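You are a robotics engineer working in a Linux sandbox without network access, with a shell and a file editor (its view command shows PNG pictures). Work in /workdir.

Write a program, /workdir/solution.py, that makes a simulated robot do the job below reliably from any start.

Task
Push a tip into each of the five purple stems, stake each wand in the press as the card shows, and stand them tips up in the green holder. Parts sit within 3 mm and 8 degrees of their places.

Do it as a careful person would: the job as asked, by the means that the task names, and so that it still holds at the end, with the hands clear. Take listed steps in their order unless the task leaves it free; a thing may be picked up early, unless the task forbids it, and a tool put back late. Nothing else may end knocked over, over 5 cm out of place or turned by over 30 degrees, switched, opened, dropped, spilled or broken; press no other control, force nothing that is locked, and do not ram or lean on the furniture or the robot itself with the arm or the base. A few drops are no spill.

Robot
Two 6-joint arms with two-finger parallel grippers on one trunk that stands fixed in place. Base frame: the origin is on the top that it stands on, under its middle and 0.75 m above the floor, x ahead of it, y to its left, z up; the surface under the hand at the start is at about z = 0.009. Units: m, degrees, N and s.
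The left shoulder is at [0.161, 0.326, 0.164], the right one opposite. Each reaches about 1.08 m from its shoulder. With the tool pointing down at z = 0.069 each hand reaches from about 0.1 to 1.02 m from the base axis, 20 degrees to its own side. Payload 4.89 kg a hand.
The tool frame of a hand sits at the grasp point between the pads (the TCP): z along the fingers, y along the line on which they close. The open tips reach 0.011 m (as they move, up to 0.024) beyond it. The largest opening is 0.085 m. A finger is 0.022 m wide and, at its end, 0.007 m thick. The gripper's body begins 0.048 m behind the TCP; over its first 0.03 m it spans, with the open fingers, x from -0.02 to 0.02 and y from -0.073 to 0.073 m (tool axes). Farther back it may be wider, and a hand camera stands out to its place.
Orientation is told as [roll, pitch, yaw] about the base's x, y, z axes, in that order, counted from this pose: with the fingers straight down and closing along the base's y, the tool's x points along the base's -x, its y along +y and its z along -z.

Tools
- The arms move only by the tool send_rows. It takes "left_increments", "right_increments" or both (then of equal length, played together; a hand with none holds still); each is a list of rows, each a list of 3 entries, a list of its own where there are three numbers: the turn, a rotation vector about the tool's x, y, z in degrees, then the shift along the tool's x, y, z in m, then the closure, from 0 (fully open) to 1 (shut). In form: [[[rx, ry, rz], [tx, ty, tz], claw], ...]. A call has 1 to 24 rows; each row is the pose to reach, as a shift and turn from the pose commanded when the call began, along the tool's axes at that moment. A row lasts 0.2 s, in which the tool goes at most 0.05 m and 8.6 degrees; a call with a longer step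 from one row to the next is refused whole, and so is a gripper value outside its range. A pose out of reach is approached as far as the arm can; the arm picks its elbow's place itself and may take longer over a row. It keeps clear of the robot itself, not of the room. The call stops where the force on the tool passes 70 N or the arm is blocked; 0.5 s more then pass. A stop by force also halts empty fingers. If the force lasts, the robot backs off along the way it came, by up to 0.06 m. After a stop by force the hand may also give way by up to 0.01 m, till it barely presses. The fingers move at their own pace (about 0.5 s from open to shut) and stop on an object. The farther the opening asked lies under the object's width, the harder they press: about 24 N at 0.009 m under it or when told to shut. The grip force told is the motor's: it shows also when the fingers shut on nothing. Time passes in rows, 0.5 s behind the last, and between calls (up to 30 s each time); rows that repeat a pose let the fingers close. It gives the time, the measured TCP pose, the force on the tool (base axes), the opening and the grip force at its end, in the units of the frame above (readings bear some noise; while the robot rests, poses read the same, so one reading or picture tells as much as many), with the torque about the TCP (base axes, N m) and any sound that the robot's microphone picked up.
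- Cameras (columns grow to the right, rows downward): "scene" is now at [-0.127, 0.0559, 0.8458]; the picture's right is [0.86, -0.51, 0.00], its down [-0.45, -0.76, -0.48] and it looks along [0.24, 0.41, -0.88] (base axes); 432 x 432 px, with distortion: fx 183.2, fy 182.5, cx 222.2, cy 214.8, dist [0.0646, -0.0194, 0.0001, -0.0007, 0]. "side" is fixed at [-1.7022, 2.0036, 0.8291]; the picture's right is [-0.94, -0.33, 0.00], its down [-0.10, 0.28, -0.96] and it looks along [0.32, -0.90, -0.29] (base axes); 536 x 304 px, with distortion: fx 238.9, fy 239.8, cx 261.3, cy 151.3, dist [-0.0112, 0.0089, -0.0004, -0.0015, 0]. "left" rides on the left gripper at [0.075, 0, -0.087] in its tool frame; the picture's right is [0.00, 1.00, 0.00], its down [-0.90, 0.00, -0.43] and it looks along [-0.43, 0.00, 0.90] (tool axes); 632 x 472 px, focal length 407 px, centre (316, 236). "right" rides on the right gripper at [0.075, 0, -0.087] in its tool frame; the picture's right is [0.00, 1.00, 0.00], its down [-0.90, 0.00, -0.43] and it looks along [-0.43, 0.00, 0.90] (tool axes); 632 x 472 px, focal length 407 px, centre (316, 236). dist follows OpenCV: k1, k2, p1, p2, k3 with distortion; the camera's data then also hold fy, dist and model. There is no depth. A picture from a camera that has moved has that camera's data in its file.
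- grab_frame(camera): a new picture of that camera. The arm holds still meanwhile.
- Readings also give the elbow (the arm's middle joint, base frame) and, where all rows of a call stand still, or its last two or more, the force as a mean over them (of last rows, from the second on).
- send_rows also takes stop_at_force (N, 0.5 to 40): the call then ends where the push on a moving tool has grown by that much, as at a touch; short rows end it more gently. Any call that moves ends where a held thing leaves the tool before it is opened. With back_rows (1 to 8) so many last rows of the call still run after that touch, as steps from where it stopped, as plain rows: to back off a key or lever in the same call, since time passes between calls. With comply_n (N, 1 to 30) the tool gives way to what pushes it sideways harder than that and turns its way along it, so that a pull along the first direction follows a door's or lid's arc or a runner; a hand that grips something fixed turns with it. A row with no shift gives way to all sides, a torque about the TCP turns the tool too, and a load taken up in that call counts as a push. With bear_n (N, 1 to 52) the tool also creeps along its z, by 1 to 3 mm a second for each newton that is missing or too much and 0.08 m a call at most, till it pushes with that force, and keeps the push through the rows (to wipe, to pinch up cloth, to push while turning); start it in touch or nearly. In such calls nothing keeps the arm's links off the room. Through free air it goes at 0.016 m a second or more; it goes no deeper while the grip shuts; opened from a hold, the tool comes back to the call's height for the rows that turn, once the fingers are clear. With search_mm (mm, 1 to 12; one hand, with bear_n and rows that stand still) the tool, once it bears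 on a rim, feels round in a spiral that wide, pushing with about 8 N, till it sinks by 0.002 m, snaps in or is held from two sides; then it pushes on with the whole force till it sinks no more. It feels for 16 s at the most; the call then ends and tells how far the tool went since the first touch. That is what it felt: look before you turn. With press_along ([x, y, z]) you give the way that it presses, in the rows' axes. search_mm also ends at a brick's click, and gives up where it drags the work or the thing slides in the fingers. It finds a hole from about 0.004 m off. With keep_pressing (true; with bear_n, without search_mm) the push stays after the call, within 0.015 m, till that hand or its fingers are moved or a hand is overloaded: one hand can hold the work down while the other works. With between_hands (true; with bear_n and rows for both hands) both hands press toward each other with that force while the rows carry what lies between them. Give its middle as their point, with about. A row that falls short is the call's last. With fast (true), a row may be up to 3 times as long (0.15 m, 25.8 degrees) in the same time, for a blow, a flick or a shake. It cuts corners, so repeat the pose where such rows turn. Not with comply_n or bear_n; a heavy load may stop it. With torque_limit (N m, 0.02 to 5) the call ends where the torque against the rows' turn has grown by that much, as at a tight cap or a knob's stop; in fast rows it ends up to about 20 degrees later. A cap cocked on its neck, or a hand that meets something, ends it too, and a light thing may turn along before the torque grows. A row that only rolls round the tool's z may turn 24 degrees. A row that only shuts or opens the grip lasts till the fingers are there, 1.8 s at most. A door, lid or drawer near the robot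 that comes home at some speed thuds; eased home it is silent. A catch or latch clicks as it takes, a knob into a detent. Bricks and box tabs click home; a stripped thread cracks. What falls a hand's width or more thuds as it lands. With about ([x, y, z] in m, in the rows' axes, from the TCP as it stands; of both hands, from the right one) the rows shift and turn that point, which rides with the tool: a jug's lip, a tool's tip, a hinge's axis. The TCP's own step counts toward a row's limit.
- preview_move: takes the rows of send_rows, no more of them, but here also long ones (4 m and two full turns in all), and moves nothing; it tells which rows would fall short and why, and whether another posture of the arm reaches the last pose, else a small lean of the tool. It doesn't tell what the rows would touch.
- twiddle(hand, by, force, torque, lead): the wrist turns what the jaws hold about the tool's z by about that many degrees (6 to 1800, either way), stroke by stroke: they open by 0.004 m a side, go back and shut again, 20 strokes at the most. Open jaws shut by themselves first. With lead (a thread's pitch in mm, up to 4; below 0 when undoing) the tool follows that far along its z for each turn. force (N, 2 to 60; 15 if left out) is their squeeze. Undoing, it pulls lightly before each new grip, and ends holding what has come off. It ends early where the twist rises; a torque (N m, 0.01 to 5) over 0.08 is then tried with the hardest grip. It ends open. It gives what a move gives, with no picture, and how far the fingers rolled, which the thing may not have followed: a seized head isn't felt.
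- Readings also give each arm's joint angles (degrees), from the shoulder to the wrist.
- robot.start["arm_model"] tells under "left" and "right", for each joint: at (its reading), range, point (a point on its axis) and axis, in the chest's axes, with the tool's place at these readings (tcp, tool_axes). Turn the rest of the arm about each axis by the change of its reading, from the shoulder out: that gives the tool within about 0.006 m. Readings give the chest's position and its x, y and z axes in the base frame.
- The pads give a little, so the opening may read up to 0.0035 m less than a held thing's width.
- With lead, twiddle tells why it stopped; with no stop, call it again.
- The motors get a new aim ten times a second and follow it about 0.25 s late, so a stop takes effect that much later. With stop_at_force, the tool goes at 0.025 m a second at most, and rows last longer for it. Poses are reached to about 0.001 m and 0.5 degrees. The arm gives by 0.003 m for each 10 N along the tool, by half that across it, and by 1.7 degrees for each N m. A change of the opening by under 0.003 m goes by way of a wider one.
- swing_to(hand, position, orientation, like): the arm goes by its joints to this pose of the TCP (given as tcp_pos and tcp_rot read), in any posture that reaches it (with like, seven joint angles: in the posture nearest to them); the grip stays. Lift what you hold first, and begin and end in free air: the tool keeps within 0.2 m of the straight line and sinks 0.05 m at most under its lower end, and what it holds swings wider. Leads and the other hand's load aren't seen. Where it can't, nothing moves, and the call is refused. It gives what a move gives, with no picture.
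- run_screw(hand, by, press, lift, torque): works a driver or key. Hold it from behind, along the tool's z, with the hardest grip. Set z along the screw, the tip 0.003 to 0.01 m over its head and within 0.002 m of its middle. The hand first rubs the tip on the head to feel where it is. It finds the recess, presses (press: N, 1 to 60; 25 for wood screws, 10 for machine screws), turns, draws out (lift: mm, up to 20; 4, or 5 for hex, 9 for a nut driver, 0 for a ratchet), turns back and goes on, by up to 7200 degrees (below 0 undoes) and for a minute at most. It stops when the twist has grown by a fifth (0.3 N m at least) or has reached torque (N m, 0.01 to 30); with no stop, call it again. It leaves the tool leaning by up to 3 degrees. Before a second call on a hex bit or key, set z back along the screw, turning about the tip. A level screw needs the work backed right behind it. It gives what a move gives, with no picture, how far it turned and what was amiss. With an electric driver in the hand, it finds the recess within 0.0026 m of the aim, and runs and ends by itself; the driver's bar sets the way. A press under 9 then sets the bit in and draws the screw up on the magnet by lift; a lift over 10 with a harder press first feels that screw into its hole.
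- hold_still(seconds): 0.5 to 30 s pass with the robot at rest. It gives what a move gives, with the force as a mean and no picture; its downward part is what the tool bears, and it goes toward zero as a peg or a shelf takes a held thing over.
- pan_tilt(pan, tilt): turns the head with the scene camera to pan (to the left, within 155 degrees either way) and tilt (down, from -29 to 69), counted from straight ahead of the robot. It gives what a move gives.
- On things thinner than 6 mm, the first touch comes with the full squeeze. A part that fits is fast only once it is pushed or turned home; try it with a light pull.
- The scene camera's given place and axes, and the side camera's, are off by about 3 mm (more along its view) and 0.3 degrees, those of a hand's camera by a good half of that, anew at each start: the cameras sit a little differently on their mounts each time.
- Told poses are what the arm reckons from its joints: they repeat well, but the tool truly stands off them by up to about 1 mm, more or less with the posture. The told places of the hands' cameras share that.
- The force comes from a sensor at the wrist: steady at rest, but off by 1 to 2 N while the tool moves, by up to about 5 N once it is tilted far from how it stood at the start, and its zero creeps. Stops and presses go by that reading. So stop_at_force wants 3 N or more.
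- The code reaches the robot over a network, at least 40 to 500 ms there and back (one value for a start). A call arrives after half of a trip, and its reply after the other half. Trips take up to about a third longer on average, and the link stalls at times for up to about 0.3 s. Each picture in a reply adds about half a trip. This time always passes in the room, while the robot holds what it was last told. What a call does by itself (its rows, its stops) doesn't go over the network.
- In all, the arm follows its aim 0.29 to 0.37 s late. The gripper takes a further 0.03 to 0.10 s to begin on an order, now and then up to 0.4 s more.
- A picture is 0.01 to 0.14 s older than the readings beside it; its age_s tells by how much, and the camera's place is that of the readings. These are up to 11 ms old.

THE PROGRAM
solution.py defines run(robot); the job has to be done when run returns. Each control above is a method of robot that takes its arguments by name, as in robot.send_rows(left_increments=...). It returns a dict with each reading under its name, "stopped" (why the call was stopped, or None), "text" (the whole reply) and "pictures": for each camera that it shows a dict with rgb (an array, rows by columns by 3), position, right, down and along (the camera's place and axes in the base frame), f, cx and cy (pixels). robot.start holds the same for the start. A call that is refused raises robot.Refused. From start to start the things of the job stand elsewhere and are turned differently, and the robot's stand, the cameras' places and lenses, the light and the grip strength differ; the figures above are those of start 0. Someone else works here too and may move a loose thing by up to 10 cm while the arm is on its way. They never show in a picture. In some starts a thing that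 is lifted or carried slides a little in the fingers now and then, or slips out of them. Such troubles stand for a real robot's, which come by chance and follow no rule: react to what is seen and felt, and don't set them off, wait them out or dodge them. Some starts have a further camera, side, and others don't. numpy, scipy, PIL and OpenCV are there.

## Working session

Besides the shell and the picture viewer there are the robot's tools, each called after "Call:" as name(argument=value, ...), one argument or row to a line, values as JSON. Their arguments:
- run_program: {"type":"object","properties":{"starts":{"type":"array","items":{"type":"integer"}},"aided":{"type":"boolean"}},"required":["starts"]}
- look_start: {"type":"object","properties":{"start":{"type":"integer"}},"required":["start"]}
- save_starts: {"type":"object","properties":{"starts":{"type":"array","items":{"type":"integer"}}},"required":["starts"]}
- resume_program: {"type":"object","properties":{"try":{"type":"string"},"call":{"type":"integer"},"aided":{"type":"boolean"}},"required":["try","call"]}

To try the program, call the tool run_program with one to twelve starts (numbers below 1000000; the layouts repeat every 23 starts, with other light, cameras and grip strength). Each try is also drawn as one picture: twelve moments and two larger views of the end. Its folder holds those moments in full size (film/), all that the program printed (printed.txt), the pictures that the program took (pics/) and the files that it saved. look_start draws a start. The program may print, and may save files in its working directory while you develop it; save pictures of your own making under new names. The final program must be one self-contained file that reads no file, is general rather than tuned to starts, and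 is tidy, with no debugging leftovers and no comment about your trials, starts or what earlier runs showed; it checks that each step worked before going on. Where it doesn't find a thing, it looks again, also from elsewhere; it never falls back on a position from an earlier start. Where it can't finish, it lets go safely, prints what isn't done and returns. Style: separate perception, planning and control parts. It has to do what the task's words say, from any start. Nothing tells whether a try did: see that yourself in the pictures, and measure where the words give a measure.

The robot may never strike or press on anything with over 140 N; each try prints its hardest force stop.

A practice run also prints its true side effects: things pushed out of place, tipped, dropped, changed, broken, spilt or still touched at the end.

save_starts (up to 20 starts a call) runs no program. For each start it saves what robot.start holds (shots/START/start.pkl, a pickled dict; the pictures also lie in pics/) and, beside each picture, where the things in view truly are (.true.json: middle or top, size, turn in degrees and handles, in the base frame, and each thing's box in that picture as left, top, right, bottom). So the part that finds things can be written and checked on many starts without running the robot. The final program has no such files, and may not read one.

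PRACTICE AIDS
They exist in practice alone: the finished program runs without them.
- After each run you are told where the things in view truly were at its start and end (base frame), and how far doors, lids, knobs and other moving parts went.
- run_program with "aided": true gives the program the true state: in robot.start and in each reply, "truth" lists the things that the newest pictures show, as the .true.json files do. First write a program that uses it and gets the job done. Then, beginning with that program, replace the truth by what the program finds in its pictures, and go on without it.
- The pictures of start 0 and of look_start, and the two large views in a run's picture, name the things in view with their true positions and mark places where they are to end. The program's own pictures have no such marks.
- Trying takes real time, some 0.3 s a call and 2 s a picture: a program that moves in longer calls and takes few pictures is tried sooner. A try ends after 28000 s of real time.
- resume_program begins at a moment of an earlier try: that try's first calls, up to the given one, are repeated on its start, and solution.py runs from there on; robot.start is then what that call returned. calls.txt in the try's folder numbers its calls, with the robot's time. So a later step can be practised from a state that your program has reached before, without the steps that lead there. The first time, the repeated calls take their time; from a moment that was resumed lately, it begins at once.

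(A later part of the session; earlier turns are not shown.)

```bash
cd /workdir && sed -n 286,293p src/22_parts.py; sed -n 1,42p src/30_kin.py; cat src/40_hand.py src/41_mover.py
```

```text
    spans = np.sort(points[np.abs(points @ heading(angle) - far) < 0.004] @ heading(angle + 90))
    line = max(np.split(spans, np.nonzero(np.diff(spans) > 0.015)[0] + 1), key=len)
    if np.ptp(line) < 0.08:
        return None
    end = spans[spans < line[0] + 2 * CARD_LINE[1]][-3]
    return usual * level_pose((0, 0, 0, angle)) * Pose(np.r_[far - CARD_LINE[0], end - CARD_LINE[1], 0], np.eye(3))


# ======================================================================
# Planning
# ======================================================================

HOVER = 0.045  # how far above a part the hand stops to look at it


class ArmModel:
    """Kinematics of one arm, elbow up and wrist down. Joint angles are in radians."""

    LOW = np.radians([-165, -85, 12, -55, 18, -172])
    HIGH = np.radians([165, 95, 157.5, 262, 162, 172])

    def __init__(self, model, chest):
        point = np.array(model["point"]) + chest
        tcp = np.array(model["tcp"]) + chest
        hinge = np.array(model["axis"][1])

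        def in_plane(v):
            return norm(v - (v @ hinge) * hinge)

        self.base = point[0]
        self.shoulder_offset = abs((point[1] - point[0]) @ hinge)
        self.wrist_offset = abs((point[5] - point[0]) @ hinge)
        self.upper = in_plane(point[3] - point[1])
        self.fore = in_plane(point[4] - point[3])
        self.wrist = abs((tcp - point[5]) @ np.array(model["axis"][5]))
        self.tool = abs((tcp - point[5]) @ np.array(model["axis"][6]))

    def _chain(self, q):
        out = np.array([np.cos(q[0]), np.sin(q[0]), 0.0])
        left = np.array([-out[1], out[0], 0.0])
        elbow = self.base + self.upper * (np.sin(q[1]) * out + np.cos(q[1]) * Z)
        wrist = elbow + self.fore * (np.sin(q[1] + q[2]) * out + np.cos(q[1] + q[2]) * Z)
        dip = q[1] + q[2] - q[3]
        link = np.cos(dip) * out - np.sin(dip) * Z
        centre = wrist - self.wrist_offset * left + self.wrist * link
        z = -np.sin(q[4]) * (np.sin(dip) * out + np.cos(dip) * Z) - np.cos(q[4]) * left
        x = np.sin(q[5]) * np.cross(z, link) - np.cos(q[5]) * link
        return left, elbow, wrist, centre, Pose(centre + self.tool * z, np.c_[x, np.cross(z, x), z])

    def pose(self, q):
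# ======================================================================
# Control
# ======================================================================

class Setback(Exception):
    """A step didn't work; the job looks again and goes on from what it sees."""


class DeadEnd(Setback):
    """No grip reaches the part as things stand now."""


def spaced(path, step, twist, eased=False):
    """Poses along the path that lie no more than the step and the twist apart."""
    costs = [max(norm(b.p - a.p) / step, norm((a.inverse() * b).rotvec()) / twist, 1e-9) for a, b in zip(path, path[1:])]
    marks = np.r_[0, np.cumsum(costs)]
    strides = np.ones(int(np.ceil(marks[-1])))
    if eased and marks[-1] > 0.2:
        strides = np.r_[0.4, strides[1:], 0.5, 0.2]
    places = np.interp(np.cumsum(strides) / strides.sum() * marks[-1], marks, range(len(path)))
    return [between(path[k], path[k + 1], place - k) for place in places for k in [min(int(place), len(path) - 2)]]


class Hand:
    """One arm's hand: sends it along poses and keeps its last readings."""

    def __init__(self, robot, side):
        self.robot, self.side, self.reply = robot, side, robot.start
        self.aim = self.pose
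        self.closure = float(np.clip(1 - self.gap / FULL_GAP, 0, 1))
        self.heard = ""

    def reading(self, name):
        return np.array(self.reply[f"{self.side}_{name}"], float)

    @property
    def pose(self):
        axes = Rotation.from_euler("xyz", self.reading("tcp_rot"), degrees=True).as_matrix() @ TOOL_DOWN
        return Pose(self.reading("tcp_pos"), axes)

    @property
    def gap(self):
        return float(np.clip(self.reading("finger_gap"), 0, FULL_GAP))

    @property
    def force(self):
        return self.reading("force")

    def send(self, poses, **options):
        """One row for each pose. Tells why the hand stopped early: "touch", "loss", "block" or "limit"; else None."""
        for first in range(0, len(poses), 24):
            start, batch = self.aim, poses[first:first + 24]
            steps = [start.inverse() * pose for pose in batch]
            rows = [[step.rotvec().tolist(), step.p.tolist(), self.closure] for step in steps]
            self.reply = self.robot.send_rows(**{self.side + "_increments": rows}, **options)
            self.heard += " ".join(line for line in self.reply["text"].splitlines() if line.startswith("heard"))
            self.aim, stopped = batch[-1], self.reply["stopped"]
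            if stopped and "as was asked" in stopped:
                line = [pose for a, b in zip([start] + batch, batch) for pose in straight_line(a, b, 0.0001)]
                self.aim = line[np.argmin(norm(np.array([pose.p for pose in line]) - self.pose.p))]
                return "touch"
            miss = self.aim.inverse() * self.pose
            if stopped or "out of reach" in self.reply["text"] or norm(miss.p) > 0.008 or norm(miss.rotvec()) > 4:
                log("STOP", stopped, self.force, self.pose.p - self.aim.p, [k for k in self.reply["text"].splitlines() if "reach" in k])  # dev
                self.aim = self.pose
                return "limit" if not stopped else "loss" if "left the tool" in stopped else "block"
        return None

    def follow(self, legs, step=0.035):
        """Through free air along the legs, easing into and out of each, and to rest."""
        return self.send([pose for leg in legs for pose in spaced(leg, step, 8.0, eased=True)] + [legs[-1][-1]] * 2)

    def move(self, pose, step=0.012, rest=0, **options):
        """Straight to the pose, by no more than the step in a row, with some rows of rest at the end."""
        return self.send(spaced([self.aim, pose], step, 4.0) + [pose] * rest, **options)

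    def shift(self, shift, **options):
        return self.move(self.aim.shifted(shift), **options)

    def grip(self, *gaps):
        """Sets the opening to each of the gaps in turn."""
        rows = [[[0, 0, 0], [0, 0, 0], 1 - gap / FULL_GAP] for gap in gaps]
        self.reply, self.closure = self.robot.send_rows(**{self.side + "_increments": rows}), rows[-1][-1]

    def squeeze(self):
        self.grip(0, 0)

    def nip(self):
        """Closes step by step till the fingers press gently on something."""
        for gap in np.r_[np.arange(self.gap - 0.0035, 0.0035, -0.0035), 0]:
            self.grip(gap, gap)
            if self.reading("grasp_force") > 4:
                break

    def pinch(self, width, opening):
        """Holds a thin part lightly, so that it doesn't jump. The fingers come from the opening, and were shut before."""
        self.grip(width - 0.0007, width - 0.0007)
        if self.reading("grasp_force") < 2:
            self.grip(opening)
            self.grip(width - 0.001, width - 0.001)


class Mover:
    """Moves the hand, with what it holds, among the things of the world, and takes its pictures."""

    def __init__(self, hand, world):
        self.hand, self.world = hand, world
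        self.mount = CAMERA_MOUNT
        self.part = self.hold = None

    def planner(self, gap=None, caution=0.0):
        load = part_capsules(self.hold, self.part.length) if self.part else ()
        return Planner(self.world.arm, self.world.obstacles(self.part), self.hand.gap if gap is None else gap, load, caution)

    def check(self, stop=None):
        """Passes a touch on, and raises a setback if the part has left the fingers or the arm was blocked."""
        if self.part and (stop == "loss" or self.hand.gap < 0.0015):
            self.forget()
            raise Setback("the part slipped out of the fingers")
        if stop in ("block", "limit"):
            raise Setback("the arm was blocked")
        return stop == "touch"

    def forget(self):
        self.part.rod, self.part.lost = self.hold.moved(self.hand.pose), True
        self.part = self.hold = None

    def reach(self, goal):
        """Goes to the pose if there is a free way to it; a wider one, if the robot finds it too near to itself."""
        for caution in (0, 0.006, 0.012):
            legs = self.planner(caution=caution).way(self.hand.aim, goal)
            stop = legs and self.hand.follow(legs, 0.022 if self.part else 0.035)
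            if stop != "limit":
                self.check(stop)
                return bool(legs)
        return False

    def go(self, goal):
        if not self.reach(goal):
            raise Setback("there is no free way")

    def move(self, pose, **options):
        return self.check(self.hand.move(pose, **options))

    def rise(self, height, **options):
        return self.move(raised(self.hand.aim, height), **options)

    def lift(self, *rises):
        self.check(self.hand.send([raised(self.hand.aim, rise) for rise in rises]))

    def foot(self):
        """Where the lower end of the held part is."""
        return self.hand.pose.apply(self.hold.foot)

    def line_up(self, pose, tolerance):
        """Comes down to the pose, always in the same way, till the joints' friction is made up for."""
        goal = pose.apply(self.hold.foot)
        for _ in range(4):
            start = pose.shifted((0.001, 0.001, 0.004))
            rows = spaced([self.hand.aim, start], 0.012, 4.0) + [start] + spaced([start, pose], 0.002, 4.0) + [pose]
            self.check(self.hand.send(rows))
            miss = goal - self.foot()
            log("   line", (miss * 1000).round(2))  # dev
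            if norm(miss[:2]) < tolerance:
                break
            pose = pose.shifted(0.85 * miss)

    def look(self):
        picture = self.hand.robot.grab_frame(camera=self.hand.side)["pictures"][self.hand.side]
        view = View(picture, self.hand.pose, self.hand.gap)
        view.camera = view.tool * self.mount
        record(self, picture, view)  # dev
        return view

    def look_at(self, target, bearing, tilt, distance):
        """A list with one view of a point of the station, or an empty one where the arm finds no pose for it."""
        station = self.world.station
        poses = self.planner(FULL_GAP).lookouts(station.apply(target), bearing + station.rotvec()[2], tilt, distance)
        if not any(self.reach(pose) for pose in itertools.islice(poses, 5)):
            return []
        if self.hand.closure > 0:
            self.hand.grip(FULL_GAP)
        return [self.look()]

    def glances(self):
        """Views from where the hand is, and then from a little way off."""
        start = self.hand.aim
        yield self.look()
        for shift in ((0, 0.03, -0.01), (0, -0.03, -0.01), (0, 0, -0.04), (-0.04, 0, -0.03)):
            pose = start.shifted(start.R @ shift)
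            if self.planner().clearance(pose) > 0.005 and self.reach(pose):
                yield self.look()


class Surveyor:
    """Takes the views from which the station, the camera's mount and the parts are found."""

    # Each look is a point of the station, and the camera's bearing, tilt and distance from it.
    ROUND = [((0.08, 0.30, 0.02), 180, 25, 0.30), ((0.06, 0.29, 0.02), 135, 42, 0.21), ((0.03, 0.30, 0.02), 90, 25, 0.28),
             ((0.03, 0.30, 0.02), 0, 25, 0.27), ((0.05, 0.31, 0.02), -90, 25, 0.27)]
    GREEN = ((0.06, -0.285, 0.02), 90, 25, 0.22)

    def __init__(self, mover):
        self.mover, self.world = mover, mover.world
        self.swings = itertools.cycle((0, 40, -40, 110, -110))

    def survey(self):
        mover, world = self.mover, self.world
        green = mover.look_at(*self.GREEN)
        views = [view for look in self.ROUND for view in mover.look_at(*look)]
        world.station = sight_station(green + views) or world.station
        rack = self._calibrate(views, green, world.rack("yellow"), 2.0)
        holder, support = fit_fixture(green, "green", world.rack("green"), (0.006, 0.001, 0.0002, 0.3),
                                      (20, 10, 4, 2)) if green else (None, 0)
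        if support < 0.5:
            raise Setback("the green holder isn't to be seen")
        left = unit((rack.p - holder.p) * (1, 1, 0))
        self._calibrate(views, green, Pose(rack.p * (1, 1, 0), np.c_[np.cross(left, Z), left, Z]), 0.02)
        world.card = find_card(views, world.station) or world.card
        world.stems, world.tips = [], [Part(hole, TIP_LEN) for hole in world.holes("black")]
        self.update(views)

    def _calibrate(self, views, others, rack, turn_spread):
        mount, rack, support = calibrate(views, rack, turn_spread) if len(views) > 2 else (None, None, 0)
        if support < 0.6:
            raise Setback("the yellow rack isn't to be seen")
        log("calibrated", rack.p.round(4), round(support, 2), ((CAMERA_MOUNT.inverse() * mount).p * 1000).round(2))  # dev
        self.mover.mount, self.world.station = mount, rack * Pose(-RACK_Y["yellow"] * Y, np.eye(3))
        for view in views + others:
            view.camera = view.tool * mount
        return rack

    def update(self, views):
        """Matches the stems and tips in these views with the known ones."""
        views = [view.screen(self.world.station) for view in views]
        self._update_stems(views)
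        self._update_tips(views)

    def _update_stems(self, views):
        """A known stem that doesn't show counts as moved only if one too many shows elsewhere."""
        world = self.world
        found = find_stems(views, world.card, any(part.length == WAND_LEN for part in world.stems))
        known = [part for part in world.stems if not part.lost]
        new = [rod for rod in found if all(norm(rod.at(CAP_LEN / 2) - part.rod.at(CAP_LEN / 2)) > CAP_R for part in known)]
        for part in self.absent(views, known)[:max(len(known) + len(new) - world.stem_count, 0)]:
            part.lost = True
        world.stems += [Part(rod, STEM_LEN) for rod in reclaim(world.stems, new)[:world.stem_count - len(world.stems)]]

    def absent(self, views, parts):
        """Those of the stems at whose places the views show no purple, the clearest case first."""
        shadows = [Shadow(view, self.world.card) for view in views]
        votes = {part: sum(shadow.vote(part.rod) for shadow in shadows) for part in parts}
        return sorted((part for part in parts if votes[part] < -1.2), key=votes.get)

    def _update_tips(self, views):
        world = self.world

        def support(hole, unseen):
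            return fit_tip(views, hole, (0.0003,) * 3 + (0.5,) * 3, RACK_TOP + 0.001)[1].support(unseen=unseen)

        for tip in world.tips:
            tip.lost |= world.stands_in(tip, "black") and support(tip.rod, 1) < 0.15
        if any(tip.lost for tip in world.tips):
            reclaim(world.tips, [hole for hole in world.free_holes("black") if support(hole, 0) > 0.6])
        if any(tip.lost for tip in world.tips):
            fixtures = Obstacles(world.station, world.card, world.body)
            reclaim(world.tips, [rod for rod in find_tips(views, world.body + world.capsules())
                                 if fixtures.distance(rod.at([0.018, TIP_LEN])).min() > 0.0005])

    def search(self):
        """Looks over the bench, beginning where a lost part was last, till all parts are known.
        Each search looks from other sides than the one before."""
        world, swing = self.world, next(self.swings)
        spots = list(lattice((-0.10, 0.04, 0.18), (0.37, 0.23, 0.07, -0.09, -0.25, -0.39), [0.01])) + list(
            lattice([0.30], (-0.05, -0.25), [0.01]))
        last = [world.station.local(part.rod.foot) * (1, 1, 0) + 0.01 * Z for part in world.stems + world.tips if part.lost]
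        first = last[0] if last else world.station.local(world.rack("yellow").p)
        for spot in last + sorted(spots, key=lambda spot: norm(spot - first)):
            if not world.all_known():
                self.update([view for bearing, tilt in ((0, 15), (70, 30), (-70, 30))
                             for view in self.mover.look_at(spot, bearing + swing, tilt, 0.24)])

    def inspect(self):
        """Looks whether the finished wands still stand in the green holder, and so takes the hand away from them."""
        views = [view for bearing in (60, 120) for view in self.mover.look_at(self.GREEN[0], bearing, 35, 0.28)]
        for part in self.absent(views, [part for part in self.world.stems if self.world.stands_in(part, "green")]):
            part.lost = True
```

```bash
cd /workdir && cat src/42_skills.py src/50_job.py; cat dev.py drop.py build.py
```

```text
class Handler:
    """Takes parts up and puts them in their places. Each step checks its outcome and raises a setback if it failed."""

    def __init__(self, mover):
        self.mover, self.hand, self.world = mover, mover.hand, mover.world

    def see(self, part, rod):
        """Looks whether the stem is at this rod and notes where exactly. Gives the view."""
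        for view in self.mover.glances():
            found = refit_stem(view, rod, part.length == WAND_LEN)
            part.rod, part.lost = found or rod, found is None
            if found:
                return view
        raise Setback("a stem isn't where it should be")

    def hover(self, part, transfer):
        """Brings the open fingers over the part and looks at it once more. Gives the pose in which to grip it."""
        mover, hand, opening, planned = self.mover, self.hand, transfer.grip.opening, part.rod
        if hand.gap > opening + 0.004:
            hand.grip(opening)
        above = raised(transfer.pick, HOVER)
        mover.go(above)
        if part.length == TIP_LEN:
            hand.grip(0, opening)
        else:
            if abs(hand.gap - opening) > 0.001:
                hand.grip(opening)
            self.see(part, planned)
        if norm(hand.aim.p - above.p) > 0.001:
            mover.go(above)
        return carried(transfer.pick, planned, part.rod)

    def pick(self, part, transfer):
        mover, hand, grip = self.mover, self.hand, transfer.grip
        log("pick", self.world.station.local(part.rod.foot).round(3), part.rod.axis.round(2), gd(grip), "->", self.world.station.local(transfer.target.foot).round(3), round(transfer.cost, 2))  # dev
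        part.failed_grips.append(transfer.pick)
        hand.heard = ""
        pose = self.hover(part, transfer)
        mover.move(raised(pose, 0.03))
        if mover.move(pose, step=0.005, rest=1, stop_at_force=5):
            log("   met", ((hand.pose.p - pose.p) * 1000).round(1), hand.force)  # dev
            if hand.pose.p[2] > pose.p[2] + 0.001:
                self.back_off(part, grip, "the fingers met something on their way down")
            mover.rise(0.0007, rest=1)
        if not self.close_on(part, transfer):
            self.back_off(part, grip, "the fingers didn't get the part")
        log("   gap", hand.gap, ((hand.pose.p - pose.p) * 1000).round(2), hand.reading("grasp_force"))  # dev
        meant, got = (part.rod.moved(tool.inverse()) for tool in (pose, hand.pose))
        mover.part, mover.hold = part, Rod(np.where(Y, meant.foot, got.foot), unit(np.where(Y, meant.axis, got.axis)))
        planner = mover.planner()
        least = min(planner.load_room(hand.aim), 0) - 0.001
        mover.lift(*itertools.takewhile(lambda rise: planner.load_room(raised(hand.aim, rise)) > least,
                                        (0.002, 0.005, 0.009, 0.014, 0.022, 0.03)))
        part.failed_grips.pop()

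    def close_on(self, part, transfer):
        """Closes the fingers. Tells whether they have the part; a tip that is only being freed may turn between them."""
        hand, grip = self.hand, transfer.grip
        if part.length == TIP_LEN and transfer.frees:
            hand.nip()
            return hand.gap > 0.0015
        if self.world.stands_in(part, "black") and part.length == TIP_LEN:
            hand.pinch(grip.width, grip.opening)
        else:
            hand.squeeze()
        return -0.002 < hand.gap - grip.width < 0.003

    def back_off(self, part, grip, reason):
        if self.hand.gap < grip.opening - 0.003:
            self.hand.grip(grip.opening)
        self.mover.rise(HOVER)
        part.lost = True
        raise Setback(reason)

    def bring(self, transfer, height):
        """Carries the held stem to so far above its target and sees how it sits in the fingers. Gives the view."""
        mover = self.mover
        mover.go(raised(transfer.place, height))
        view = mover.look()
        mover.hold, slid = fit_held_stem(view, mover.hold, mover.part.length == WAND_LEN)
        if slid or abs(self.hand.gap - transfer.grip.width) > 0.003:
            raise Setback("the part has slid in the fingers")
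        return view

    def placing_pose(self, transfer, target):
        """The pose near the planned one that puts the part on the target, as it now sits in the fingers."""
        pose = carried(transfer.place, self.mover.hold.moved(transfer.place), target, transfer.place.R[:, 1])
        if min(self.mover.planner(transfer.grip.opening).rooms(pose)) < -0.0015:
            raise Setback("the part sits too badly in the fingers")
        return pose

    def release(self, opening):
        self.hand.grip(opening)
        self.mover.forget()
        self.mover.lift(0.004, 0.012, 0.024, 0.036, HOVER, HOVER, HOVER)

    def feel_in(self, pose, height, slack, offsets):
        """Lowers the part from this height to the pose, at one offset after another, till it gets within the slack."""
        mover, goal = self.mover, pose.apply(self.mover.hold.foot)
        for offset in offsets:
            mover.line_up(pose.shifted(height * Z + offset), 0.0006)
            touched = mover.move(self.hand.aim.shifted((goal - mover.foot()) * Z), step=0.001, stop_at_force=4)
            log("   down", touched, ((mover.foot() - goal) * 1000).round(2), self.hand.force)  # dev
            if not touched or mover.foot()[2] < goal[2] + slack or "snap" in self.hand.heard:
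                return True
        return False

    def stand(self, part, transfer, colour):
        """Stands the stem or wand in a hole of the rack."""
        mover = self.mover
        hole = min(self.world.holes(colour), key=lambda rod: norm(rod.foot - transfer.target.foot))
        self.pick(part, transfer)
        shift = fixture_shift(self.bring(transfer, 0.022), self.world.station, colour)
        target = Rod(transfer.target.foot + shift, Z)
        pose = self.placing_pose(transfer, target)
        rim = RACK_TOP - target.foot[2]
        if not self.feel_in(pose, rim + 0.002, rim - 0.003, probes(0.0012)):
            raise Setback("the cap doesn't go into the hole")
        self.release(transfer.grip.opening)
        self.see(part, hole)
        if not self.world.stands_in(part, colour):
            part.lost = True
            raise Setback("the cap doesn't sit in the hole")

    def lay_aside(self, part, transfer):
        """Lays the part on a clear spot; where it comes to rest is left to be seen."""
        self.pick(part, transfer)
        self.mover.go(raised(transfer.place, 0.022))
        self.mover.move(transfer.place, step=0.003, stop_at_force=4)
        self.release(transfer.grip.opening)

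    def push_tip(self, tip, stem, transfer):
        """Pushes the tip fully home in the stem. It comes straight down from high up, as it may have slid in the fingers."""
        mover, hand = self.mover, self.hand
        self.pick(tip, transfer)
        mover.go(raised(transfer.place, 0.026))
        self.see(stem, stem.rod)
        pose = self.placing_pose(transfer, Rod(stem.rod.at(STEM_LEN - SHANK_LEN), Z))
        mover.line_up(pose.shifted((SHANK_LEN + 0.014) * Z), 0.0005)
        entered = hand.aim.shifted(-(SHANK_LEN + 0.011) * Z)
        mover.move(hand.aim.shifted(-0.012 * Z), step=0.002, stop_at_force=4)
        mover.look()  # dev
        if "snap" not in hand.heard and not self.feel_in(pose.shifted(0.0025 * Z), 0.0055, 0.0015, probes(0.0009)):
            raise Setback("the tip doesn't go into the stem")
        touched = mover.move(hand.aim.shifted(-0.0075 * Z), step=0.0007, stop_at_force=10)
        log("   home", touched, ((hand.pose.p - pose.p) * 1000).round(2), hand.force, hand.heard)  # dev
        if "snap" not in hand.heard:
            self.push_harder(entered, transfer.grip)
        self.release(transfer.grip.opening)
        if "snap" not in hand.heard:
            raise Setback("the tip didn't snap home")
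        self.world.tips.remove(tip)
        stem.length = WAND_LEN

    def push_harder(self, pose, grip):
        """Takes the tip that sticks in the stem anew, with the full squeeze, and pushes it on."""
        self.hand.grip(grip.opening)
        self.mover.move(pose, step=0.003, rest=1)
        self.hand.squeeze()
        self.mover.check()
        touched = self.mover.move(pose.shifted(-0.010 * Z), step=0.0007, stop_at_force=15)
        log("   harder", touched, ((self.hand.pose.p - pose.p) * 1000).round(2), self.hand.force, self.hand.heard)  # dev

    def stake(self, wand, transfer):
        """Takes the wand through its one stroke. It is held meanwhile, as a loose one may jump out of the groove."""
        self.pick(wand, transfer)
        shift = fixture_shift(self.bring(transfer, HOVER), self.world.station, "press")
        self.bring(transfer, 0.014)
        press, groove = self.world.station.shifted(shift), self.world.groove()
        self.lay_in_groove(transfer, press, Rod(transfer.target.foot + shift, transfer.target.axis))
        self.slide_to_stop(Rod(groove.foot + shift, groove.axis))
        self.strike(wand, press)
        self.release(transfer.grip.opening)
        self.see(wand, groove)

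    def lay_in_groove(self, transfer, press, target):
        """Lowers the wand into the left groove till the fingers are just above the trigger."""
        pose = self.placing_pose(transfer, target)
        pose = raised(pose, 0.0012 - height_over_trigger(press.inverse() * pose))
        if not self.feel_in(pose, 0.008, 0.0015, [step * press.R[:, 1] for step in (0, -0.0008, 0.0008, -0.0016, 0.0016)]):
            raise Setback("the wand doesn't go into the groove")

    def slide_to_stop(self, groove):
        """Slides the wand forward till its tip is felt to bear on the stop, just where it should."""
        mover, hand, rest = self.mover, self.hand, self.hand.force
        short = (groove.foot - mover.foot()) @ groove.axis
        for step in [(short + 0.0008) * groove.axis - 0.001 * Z] + [0.0006 * groove.axis] * 6:
            mover.move(hand.aim.shifted(step), step=0.0007, rest=1, stop_at_force=12)
            log("   stop", ((mover.foot() - groove.foot) * 1000).round(2), (hand.force - rest).round(1))  # dev
            if (rest - hand.force) @ groove.axis > 3.5 and -0.001 < (mover.foot() - groove.foot) @ groove.axis < 0.003:
                return
        raise Setback("the tip doesn't meet the stop")

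    def strike(self, wand, press):
        """Presses the trigger with the fingers till it clicks, and lets it up again."""
        mover, hand, start = self.mover, self.hand, self.hand.aim
        height, hand.heard = height_over_trigger(press.inverse() * hand.pose), ""
        for depth in np.arange(0.0022, 0.007, 0.0006):
            mover.move(raised(start, -height - depth), step=0.0007, stop_at_force=15)
            log("   strike", round(depth * 1000, 1), round(1000 * height_over_trigger(press.inverse() * hand.pose), 1), hand.force, hand.heard, live(hand.reply, press))  # dev
            if "click" in hand.heard or hand.force[2] > 20:
                break
        wand.staked = "click" in hand.heard or height_over_trigger(press.inverse() * hand.pose) < -0.0013
        mover.move(raised(start, 0.0005 - height).shifted(-0.0008 * press.R[:, 0]), step=0.001, rest=1)
        if not wand.staked:
            raise Setback("the trigger doesn't go down")

    def put_down(self):
        """Sets whatever is held down gently, on a clear spot if one can be reached."""
        mover, hand = self.mover, self.hand
        poses = self.world.setting_down(mover.planner(hand.gap + 0.010), hand.aim, mover.part, mover.hold)
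        if not any(mover.reach(pose) for pose in itertools.islice(poses, 6)):
            print("No clear spot is within reach; the part is set down where it is.")
        depth = mover.hold.moved(hand.aim).at(np.array([0, mover.part.length]))[:, 2].min() + 0.005
        hand.shift(-depth * Z, step=0.002, stop_at_force=4)
        self.release(min(hand.gap + 0.010, FULL_GAP))


# ======================================================================
# The job
# ======================================================================

class Job:
    PATIENCE, MOST_STEPS = 10, 90

    def __init__(self, robot):
        self.robot = robot
        self.hand, self.spare = Hand(robot, "left"), Hand(robot, "right")
        self.world = self.mover = self.surveyor = self.handler = None

    def park_spare_hand(self):
        """Takes the right hand out of the way. Gives capsules round that arm and the trunk."""
        start, spare = self.robot.start, self.spare
        base = np.array(start["arm_model"]["right"]["point"][0]) + start["chest position"]
        up = Pose(np.r_[spare.aim.p[:2], 0.40], spare.aim.R)
        spare.follow([[spare.aim, up], [up, Pose(np.r_[base[:2] + (0.32, -0.10), 0.40], up.R)]])
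        head, tcp = np.array(start["pictures"]["scene"]["position"]), spare.pose.p
        return [(np.zeros(3), 0.2 * Z, 0.06), (-0.06 * X, head * (1, 0, 1), 0.07), (base * (1, 1, 0), base, 0.07),
                (base, base + 0.16 * unit(np.cross(Z, tcp - base)), 0.09), (tcp, tcp + 0.25 * Z, 0.1),
                (spare.reading("elbow"), tcp + 0.25 * Z, 0.1)]

    def sightings(self):
        """Rough poses of the station: from where the head looks now, and then with the head turned."""
        for pan in (None, 45, 0, 80, -40):
            if pan is not None:
                self.robot.pan_tilt(pan=pan, tilt=58)
            station = sight_station([View(self.robot.grab_frame(camera=name)["pictures"][name])
                                     for name in (("scene",) if pan is None else ("scene", "left"))])
            if station:
                yield station

    def prepare(self):
        start = self.robot.start
        arm, body = ArmModel(start["arm_model"]["left"], np.array(start["chest position"])), self.park_spare_hand()
        for station in self.sightings():
            self.world = World(arm, station, body)
            self.mover = Mover(self.hand, self.world)
            self.surveyor, self.handler = Surveyor(self.mover), Handler(self.mover)
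            with contextlib.suppress(Setback):
                return self.surveyor.survey()
        raise Setback("the press and its racks aren't to be seen")

    def attempt(self, part, step, *details):
        """Does one step for the part. Then, also after a setback, the hand is empty and all parts are looked for."""
        try:
            step(part, *details)
            part.dead_ends = 0
        except (Setback, self.robot.Refused) as setback:
            print(f"Setback: {setback}.")
            part.setbacks += 1
            part.dead_ends += isinstance(setback, DeadEnd)
        self.let_go()
        self.find_parts()

    def let_go(self):
        with contextlib.suppress(Setback):
            if self.mover and self.mover.part:
                self.handler.put_down()

    def find_parts(self):
        """Searches, twice if need be, for the parts whose places aren't known; then goes on without them."""
        for _ in range(2):
            with contextlib.suppress(Setback):
                self.surveyor.search()
        self.world.give_up_lost()

    def waiting(self):
        """The stems and wands to work on. Those that can't be reached wait till the others are out of the way."""
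        world = self.world
        parts = [part for part in world.stems if part.setbacks < self.PATIENCE and part.dead_ends < 5
                 and not world.finished(part) and (world.tips or part.length == WAND_LEN)]
        return [part for part in parts if part.dead_ends < 2] or parts

    def carry_out(self, part, transfer, colour):
        if transfer is None:
            part.lost = True
            raise DeadEnd("no grip reaches a stem")
        if transfer.frees:
            self.handler.lay_aside(part, transfer)
        else:
            self.handler.stand(part, transfer, colour)

    def stand(self, part, colour, holes):
        world, start, goal = self.world, self.hand.aim, self.world.standing(holes)
        self.carry_out(part, world.plan(start, part, goal) or world.plan_freeing(start, part, goal), colour)

    def fit_tip(self, stem):
        world, goal = self.world, self.world.tipping(stem)
        tips = sorted(world.tips, key=lambda tip: (len(tip.failed_grips), world.stands_in(tip, "black"),
                                                   norm(tip.rod.foot - stem.rod.foot)))
        for plan, tip in itertools.product((world.plan, world.plan_freeing), tips):
            transfer = plan(self.hand.aim, tip, goal)
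            if transfer:
                return self.handler.lay_aside(tip, transfer) if transfer.frees else self.handler.push_tip(tip, stem, transfer)
        far = [hole for hole in world.free_holes("yellow") if norm(hole.foot - tips[0].rod.foot) > 0.08]
        if far and norm(stem.rod.foot - tips[0].rod.foot) < 0.07:
            return self.stand(stem, "yellow", far)
        for tip in tips:
            tip.lost = True
        raise DeadEnd("no tip is within reach")

    def advance_wand(self, wand):
        """Takes a wand one step on: into the press and through its stroke, or into the green holder."""
        world = self.world
        if wand.staked:
            return self.stand(wand, "green", world.free_holes("green", wand))
        if any(world.in_press(part.rod) for part in world.stems if part is not wand):
            raise DeadEnd("another wand lies in the press")
        transfer = world.plan(self.hand.aim, wand, world.laying())
        if transfer is None:
            return self.stand(wand, "yellow", world.free_holes("yellow")[::-1])
        return self.handler.stake(wand, transfer)

    def step(self):
        """Does the next step of the job. Tells whether there was one."""
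        world, parts = self.world, self.waiting()
        bare = [part for part in parts if part.length == STEM_LEN]
        loose = [part for part in bare if not world.stands_in(part, "yellow")]
        if loose:
            part, transfer = world.plan_racking(self.hand.aim, loose)
            self.attempt(part, self.carry_out, transfer, "yellow")
        elif bare:
            self.attempt(min(bare, key=lambda part: norm(part.rod.foot - world.arm.base)), self.fit_tip)
        elif parts:
            self.attempt(max(parts, key=lambda part: (world.in_press(part.rod), not world.stands_in(part, "yellow"),
                                                      norm(part.rod.foot - world.arm.base))), self.advance_wand)
        return bool(parts)

    def work(self):
        self.find_parts()
        for _ in range(self.MOST_STEPS):
            if not self.step():
                self.surveyor.inspect()
                if self.world.all_known():
                    return
                self.find_parts()

    def report(self):
        stems = self.world.stems if self.world else []
        done = sum(self.world.finished(part) for part in stems)
        if done == WANDS:
            print("All five wands are staked and stand in the green holder.")
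        else:
            tipped, staked = sum(part.length == WAND_LEN for part in stems), sum(part.staked for part in stems)
            print(f"Not done: of five stems, {WANDS - tipped} lack a tip, {WANDS - staked} aren't staked "
                  f"and {WANDS - done} don't stand in the green holder.")


def run(robot):
    job = Job(robot)
    try:
        job.prepare()
        job.work()
    except (Setback, robot.Refused) as trouble:
        print(f"Stopping: {trouble}.")
        job.let_go()
    job.report()
import pickle,time,traceback
np.set_printoptions(suppress=True)
_LOG=open('log.txt','w');_TR=open('trace.txt','w');_N=[0];_R=[None]
def log(*a):
    print('%6.1f'%(_R[0].clock if _R[0] else 0),*a,file=_LOG,flush=True)
class _Tap:
    def __init__(s,robot): s.r=robot;s.start=robot.start;s.Refused=robot.Refused;s.truth=None;s.clock=0;s.n=0
    def __getattr__(s,k):
        f=getattr(s.r,k)
        def call(**kw):
            r=f(**kw);s.n+=1;s.clock=r.get('clock',s.clock)
            if k=='grab_frame': s.truth=r.get('truth')
            elif 'left_tcp_pos' in r: print(s.n,s.clock,len(kw.get('left_increments',[])),(np.array(r['left_tcp_pos'])*1000).round(1),r['left_tcp_rot'],r['left_force'],r['left_finger_gap'],r['left_grasp_force'],(r['stopped'] or '')[:70],*[l for l in r['text'].splitlines() if l.startswith('heard')],file=_TR,flush=True)
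            if 'heard' in r['text'] and 'thud' in r['text']: log('THUD')
            return r
        return call
def record(mover,picture,view):
    tap=_R[0];w=mover.world;R=lambda r:None if r is None else (r.foot,r.axis)
    d=dict(picture={k:v for k,v in picture.items() if k!='rgb'},png=cv2.imencode('.png',picture['rgb'])[1],tool=(view.tool.p,view.tool.R),gap=view.gap,mount=(mover.mount.p,mover.mount.R),truth=tap.truth,hold=R(mover.hold),
      length=mover.part and mover.part.length,station=(w.station.p,w.station.R),card=(w.card.p,w.card.R),body=w.body,
      stems=[(R(p.rod),p.length,p.staked,p.lost) for p in w.stems],tips=[(R(p.rod),p.length,False,p.lost) for p in w.tips])
    pickle.dump(d,open('v%03d.pkl'%tap.n,'wb'))
    o=''
    if tap.truth:
        if mover.part:
            tip=mover.part.length==TIP_LEN;c=mover.hold.moved(view.tool).at(0.014 if tip else 0.027)
            ts=[t for t in tap.truth if t['name']==('doe foot tip' if tip else 'purple stem')]
            if ts:
                t=min(ts,key=lambda t:norm(t['centre']-c));e=(t['centre']-c)*1000
                if norm(e)<25: o+=' TRUE held off %s tilt %s/%.0f%s'%(e.round(1),t.get('tilt'),mover.hold.moved(view.tool).lean,' SLIDE' if norm(e)>2 else '')
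        o+=''.join(' %s=%s'%(t['name'][:5],t['now']) for t in tap.truth if t.get('moves')=='slides' and t['now']>0.0005)
    log('  view',tap.n,o)
_run=run
def run(robot):
    import builtins
    _R[0]=_Tap(robot);p=builtins.print
    def pr(*a,**k):
        p(*a,**k)
        if 'file' not in k: log('PRINT',*a)
    globals()['print']=pr
    try: _run(_R[0])
    except Exception: log(traceback.format_exc());raise
def live(r,press):
    o=''
    for t in r.get('truth') or []:
        if t['name']=='purple stem' and abs(t['centre'][1]-press.p[1])<0.1: o+=' w%s t%s'%(np.round((np.array(t['centre'])-(0.25,round(press.p[1],2),0))*1000).astype(int),t.get('tilt'))
        if t.get('moves')=='slides': o+=' %s=%.1f'%(t['name'][0],t['now']*1000)
    return o
def gd(g):
    R=g.tool.R;e=g.tool.apply(finger_reach(g.width)*Z)*1000
    if abs(R[2,1])>0.9: return 'end%d%+d'%(g.width*1000,e[0])
    return 's%d@%d%+d'%(round(np.degrees(np.arctan2(R[2,0],-R[2,2]))),round(e[2]),round(-e[1]))+('C' if g.width>0.01 else '')+('n' if g.opening<0.014 else '')
# dev: deliberate drops in mid-carry, to test the recovery
DROP=dict(stem=2,tip=2,wand=3);_P=dict(stem=0.4,tip=0.45,wand=0.35);_G=[None]
_reach=Mover.reach
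def reach(self,goal):
    if _G[0] is None: _G[0]=np.random.default_rng(int(self.world.card.p[0]*1e7))
    g=_G[0];h=self.hand
    if self.part:
        k={TIP_LEN:'tip',STEM_LEN:'stem',WAND_LEN:'wand'}[self.part.length]
        if DROP[k]>0 and norm((goal.p-h.aim.p)[:2])>0.045 and g.random()<_P[k]:
            legs=self.planner().way(h.aim,goal)
            if legs:
                DROP[k]-=1;self.part.setbacks-=1
                P=[pose for leg in legs for pose in spaced(leg,0.022,8.0,eased=True)];n=g.integers(1,len(P))
                self.check(h.send(P[:max(n-4,0)]));P=P[max(n-4,0):n+2]+[P[min(n+1,len(P)-1)]]*2;c=1-min(h.gap+0.004,0.085)/FULL_GAP
                rows=[[s.rotvec().tolist(),s.p.tolist(),h.closure if i<len(P)-4 else c] for i,s in enumerate(h.aim.inverse()*p for p in P)]
                h.reply=h.robot.send_rows(left_increments=rows);h.closure=c;h.aim=h.pose if h.reply['stopped'] else P[-1]
                log('DROP',k,self.world.station.local(self.foot()).round(3));self.check('loss')
    return _reach(self,goal)
Mover.reach=reach
import sys,glob
src=''.join(open(f).read() for f in sorted(glob.glob('/workdir/src/*.py')))
if len(sys.argv)>1:
    src+=''.join('\n'+open(f).read() for f in sys.argv[1:])
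else:
    src=''.join(l for l in src.splitlines(True) if not l.rstrip().endswith('# dev'))
    src=src.rstrip()+'\n'
open('/workdir/solution.py','w').write(src);compile(src,'solution.py','exec');print(src.count('\n'),'lines')
```

```bash
cd /workdir && cat lib.py ov.py ed.py t_drop.py; ls; ls runs | tail -30; ls runs/046_start10 | head -80
```

```text
import glob,re,pickle,time
exec(''.join(open(f).read() for f in sorted(glob.glob('/workdir/src/*.py'))))
def log(*a): pass
np.set_printoptions(precision=4,suppress=True,linewidth=170)
def loadviews(f):
    out={}
    for v in pickle.load(open(f,'rb')):
        V=View(v['picture'],Pose(*v['tool']),v['gap']);V.told=V.camera;V.camera=V.tool*CAMERA_MOUNT;V.truth=v.get('truth');out[v['name']]=V
    return out
def calib(V):
    vs=[V[k] for k in 'abcde'];S=sight_station(vs[:2])
    m,rack,sup=calibrate(vs,S*Pose(RACK_Y['yellow']*Y,np.eye(3)),2)
    V['g'].camera=V['g'].tool*m
    g,_=fit_fixture([V['g']],'green',rack*Pose(-0.57*Y,np.eye(3)),(0.006,0.001,0.0002,0.3),(20,10,4,2))
    y=unit((rack.p-g.p)*(1,1,0));rack=Pose(rack.p*(1,1,0),np.c_[np.cross(y,Z),y,Z])
    m,rack,sup=calibrate(vs,rack,0.02)
    for v in V.values(): v.camera=v.tool*m
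    return m,rack
def loadv(f):
    d=pickle.load(open(f,'rb'));d['picture']['rgb']=cv2.imdecode(d['png'],1)
    V=View(d['picture'],Pose(*d['tool']),d['gap']);V.camera=V.tool*Pose(*d['mount']);V.truth=d['truth'];V.d=d
    V.hold=d['hold'] and Rod(*d['hold']);V.station=Pose(*d['station']);V.card=Pose(*d['card']);return V
def loadw(V):
    A=ArmModel(pickle.load(open('/workdir/shots/0/start.pkl','rb'))['arm_model']['left'],np.array([0,0,0.164]))
    W=World(A,V.station,V.d['body']);W.card=V.card
    W.stems=[Part(Rod(*p[0]),*p[1:]) for p in V.d['stems']];W.tips=[Part(Rod(*p[0]),*p[1:]) for p in V.d['tips']];return W
exec(open('/workdir/gd.py').read())
from lib import *
def crop(V,P,size=(120,160),sc=3,rods=(),solids=None,fit=None):
    c=V.project(np.array(P));im=cv2.getRectSubPix(V.rgb[:,:,::-1].copy(),size,tuple(c))
    im=cv2.resize(im,None,fx=sc,fy=sc,interpolation=cv2.INTER_CUBIC)
    to=lambda p:tuple(np.round((p-c+(np.array(size)-1)/2+0.5)*sc-0.5).astype(int).tolist())
    for r in rods:
        for p in outline(V,solids or STEM_SOLIDS,V.camera.inverse()*rod_frame(r))[1]: cv2.circle(im,to(p),1,(0,255,0),-1)
    if fit:
        for p,t in zip(fit[0][0][2],fit[2]):
            if t>0: cv2.circle(im,to(p),1,(0,0,255),-1)
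    return im[::-1,::-1]
def wire(V,P,size=(300,240),sc=2,draw=True):
    c=V.project(np.array(P));im=cv2.getRectSubPix(V.rgb[:,:,::-1].copy(),size,tuple(c));im=cv2.resize(im,None,fx=sc,fy=sc,interpolation=cv2.INTER_CUBIC)
    to=lambda p:tuple(np.round((V.project(p)-c+(np.array(size)-1)/2+0.5)*sc-0.5).clip(-9999,9999).astype(int).tolist())
    ob=Obstacles(V.station,V.card)
    for b in ob.boxes if draw else []:
        if np.ptp(b[2:4])>0.5: continue
        C=lattice(b[0:2],b[2:4],b[4:6])
        for i,j in itertools.combinations(range(8),2):
            if (C[i]!=C[j]).sum()==1 and min(V.camera.local(V.station.apply(C[[i,j]]))[:,2])>0.02: cv2.line(im,to(V.station.apply(C[i])),to(V.station.apply(C[j])),(0,255,0),1)
    for a,b in zip(ob.capsules.starts,ob.capsules.ends) if draw else []: cv2.line(im,to(a),to(b),(0,0,255),1)
    return im
def showing(r,P,n=3,lo=0):
    out=[]
    for f in sorted(glob.glob('/workdir/runs/%s/v*.pkl'%r)):
        if int(f[-7:-4])<lo: continue
        V=loadv(f);px=V.project(np.array([P]))
        if in_sight(V,px,50)[0] and V.gap>0.07: out.append((norm(V.camera.p-P),f,V))
    return [v for _,f,v in sorted(out,key=lambda x:x[0])[:n]]
def sub(f,*pairs):
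    f='/workdir/src/'+f;s=open(f).read()
    for a,b in zip(pairs[::2],pairs[1::2]):
        assert a in s,(f,a[:60]);s=s.replace(a,b)
    open(f,'w').write(s)
def cut(f,a,b,new):
    f='/workdir/src/'+f;s=open(f).read();i=s.index(a);j=s.index(b,i+1) if b else len(s)
    open(f,'w').write(s[:i]+new+s[j:])
# offline coverage of dropped parts: python3 t_drop.py kind a b
from t_plan import *
def profile(length):
    s=np.arange(0,length+1e-6,0.001)
    if length==TIP_LEN: return s,np.interp(s,[0,0.006,0.0061,0.015,0.021,0.028],[0.0012,0.0012,0.0021,0.0027,0.0023,0.0012]),0.016
    return s,np.where(s<=CAP_LEN+1e-6,CAP_R,SHAFT_R),0.016
def rest(W,g,length,c):
    ob=W.obstacles();low=ob.boxes[(ob.boxes[:,5]<=0.0225)]
    a=heading(g.uniform(0,360));s,r,com=profile(length);xy=W.station.local(c)+np.outer(s-com,a)
    dx=np.maximum(np.maximum(low[:,0]-xy[:,:1],xy[:,:1]-low[:,1]),0);dy=np.maximum(np.maximum(low[:,2]-xy[:,1:2],xy[:,1:2]-low[:,3]),0)
    need=np.where((dx==0)&(dy==0),low[:,5],0).max(1)+r
    sl=np.r_[0,np.linspace(-0.8,0.8,161)];z=(need-sl[:,None]*(s-com)).max(1)+1e-6*abs(sl);k=z.argmin()
    if abs(sl[k])>0.7: return None
    ax=unit(a+sl[k]*Z);rod=Rod(np.r_[c[:2],z[k]]-com*ax,ax)
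    F=rod_frame(rod);P=np.concatenate([F.apply(drum(rr,ss,ss)[:36:3]) for ss,rr in zip(s[::2],r[::2])])
    return rod if ob.distance(P).min()>-0.0012 and norm((P-A.base)[:,:2]).min()>0.075 and W.station.local(rod.at(com))[1]<0.425 else None
def case(kind,seed):
    g=np.random.default_rng(seed);W=empty(g.choice([0.07,0.37,0.42,0.42,0.47,0.47,0.52]));H=W.holes('yellow');T=W.holes('black')
    W.card=W.station*level_pose((0.25+g.uniform(-0.02,0.03),0.225,0,g.uniform(-4,4)))
    n=g.integers(0,5)
    if kind=='stem': W.stems=[Part(H[i],STEM_LEN) for i in g.permutation(5)[:4]];W.tips=[Part(h,TIP_LEN) for h in T];L=STEM_LEN
    if kind=='tip': W.stems=[Part(H[i],WAND_LEN if i<4 else STEM_LEN) for i in range(5)];L=TIP_LEN
    if kind=='wand': W.stems=[Part(H[i],WAND_LEN) for i in range(n)]+[Part(h,WAND_LEN,True) for h in W.holes('green')[:4-n]];L=WAND_LEN
    while True:
        if kind=='stem': c=np.r_[g.normal(0.06,0.10),g.normal(0.29,0.075),0]
        if kind=='tip': c=np.r_[g.uniform(-0.03,0.15)+g.normal(0,0.025),g.normal(0.32,0.04),0]
        if kind=='wand': c=np.r_[g.normal(0.0,0.06),g.uniform(-0.28,0.32),0]
        rod=rest(W,g,L,W.station.apply(c))
        if rod: break
    p=Part(rod,L);(W.tips if kind=='tip' else W.stems).append(p);return W,p
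CUR=Pose(np.array([0.35,0.6,0.3]),TOOL_DOWN)
def solve(W,p):
    goal=W.tipping([s for s in W.stems if s.length==STEM_LEN][0]) if p.length==TIP_LEN else W.standing(W.free_holes('yellow',p))
    return W.plan(CUR,p,goal) or W.plan_freeing(CUR,p,goal)
def ways(W,p,t):
    above=t.pick.shifted(HOVER*t.approach) if hasattr(t,'approach') else raised(t.pick,HOVER)
    if not Planner(A,W.obstacles(),t.grip.opening).way(CUR,above): return 'NOWAY1'
    P=Planner(A,W.obstacles(p),t.grip.width,part_capsules(p.rod.moved(t.pick.inverse()),p.length))
    return '' if P.way(t.pick,raised(t.place,0.03)) else 'NOWAY2'
if __name__=='__main__':
  for kind in sys.argv[1].split(','):
    for s in (range(int(sys.argv[2]),int(sys.argv[3])) if len(sys.argv)>3 else eval(sys.argv[2])):
        W,p=case(kind,s);t0=time.time();t=solve(W,p);late=''
        if t is None or ways(W,p,t):
            keep=[q for q in W.stems if q is p or q.staked]
            if kind=='tip': keep=[Part(max(W.holes('yellow'),key=lambda h:norm(h.foot-p.rod.foot)),STEM_LEN)]
            if kind=='stem': W.tips=W.tips[-1:]
            if len(keep)<len(W.stems): W.stems=keep;t=solve(W,p);late='LATE'
        print(kind,s,W.station.p[1],(W.station.local(p.rod.foot)*1000).round().astype(int),p.rod.axis.round(2),late,'FREE' if t and t.frees else '',desc(W,t),ways(W,p,t) if t else '','%.0fs'%(time.time()-t0),flush=True)
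__pycache__
a.py
build.py
dev.py
drop.py
e1.py
e2.py
ed.py
exp_ctl.py
gd.py
geo.py
lg.sh
lib.py
lib0.py
mkres.py
modes.txt
mont.py
ov.py
p1.txt
p2.txt
pics
resume.py
runs
selfhits.pkl
shots
solution.py
src
st.py
start0
sv.py
t_drop.py
t_plan.py
t_self.py
t_self2.py
v
views.pkl
w2.pkl
x.py
x_survey.py
037_start10
037_start12
037_start3
037_start7
038_start2
038_start5
039_start2
039_start3
039_start5
039_start7
039_start8
039_start9
040_start7
041_start7
042_start7
043_start7
044_start7
045_start7
046_start0
046_start1
046_start10
046_start11
046_start12
046_start13
046_start14
046_start15
046_start16
046_start2
046_start4
046_start6
calls.txt
film
film.png
log.txt
pics
printed.txt
solution.py
trace.txt
v006.pkl
v009.pkl
v011.pkl
v013.pkl
v016.pkl
v018.pkl
v021.pkl
v027.pkl
v032.pkl
v034.pkl
v042.pkl
v044.pkl
v046.pkl
v048.pkl
v050.pkl
v052.pkl
v054.pkl
v056.pkl
v058.pkl
v060.pkl
v062.pkl
v064.pkl
v066.pkl
v068.pkl
v070.pkl
v072.pkl
v074.pkl
v076.pkl
v078.pkl
v080.pkl
v082.pkl
v084.pkl
v086.pkl
v089.pkl
v091.pkl
v093.pkl
v095.pkl
v097.pkl
v099.pkl
v101.pkl
v104.pkl
v110.pkl
v118.pkl
v120.pkl
v126.pkl
v132.pkl
v134.pkl
v141.pkl
v147.pkl
v150.pkl
v152.pkl
v154.pkl
v156.pkl
v158.pkl
v160.pkl
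v164.pkl
v166.pkl
v168.pkl
v171.pkl
v173.pkl
v175.pkl
v177.pkl
v179.pkl
v181.pkl
v184.pkl
v187.pkl
v190.pkl
v199.pkl
v203.pkl
v218.pkl
v222.pkl
v236.pkl
```

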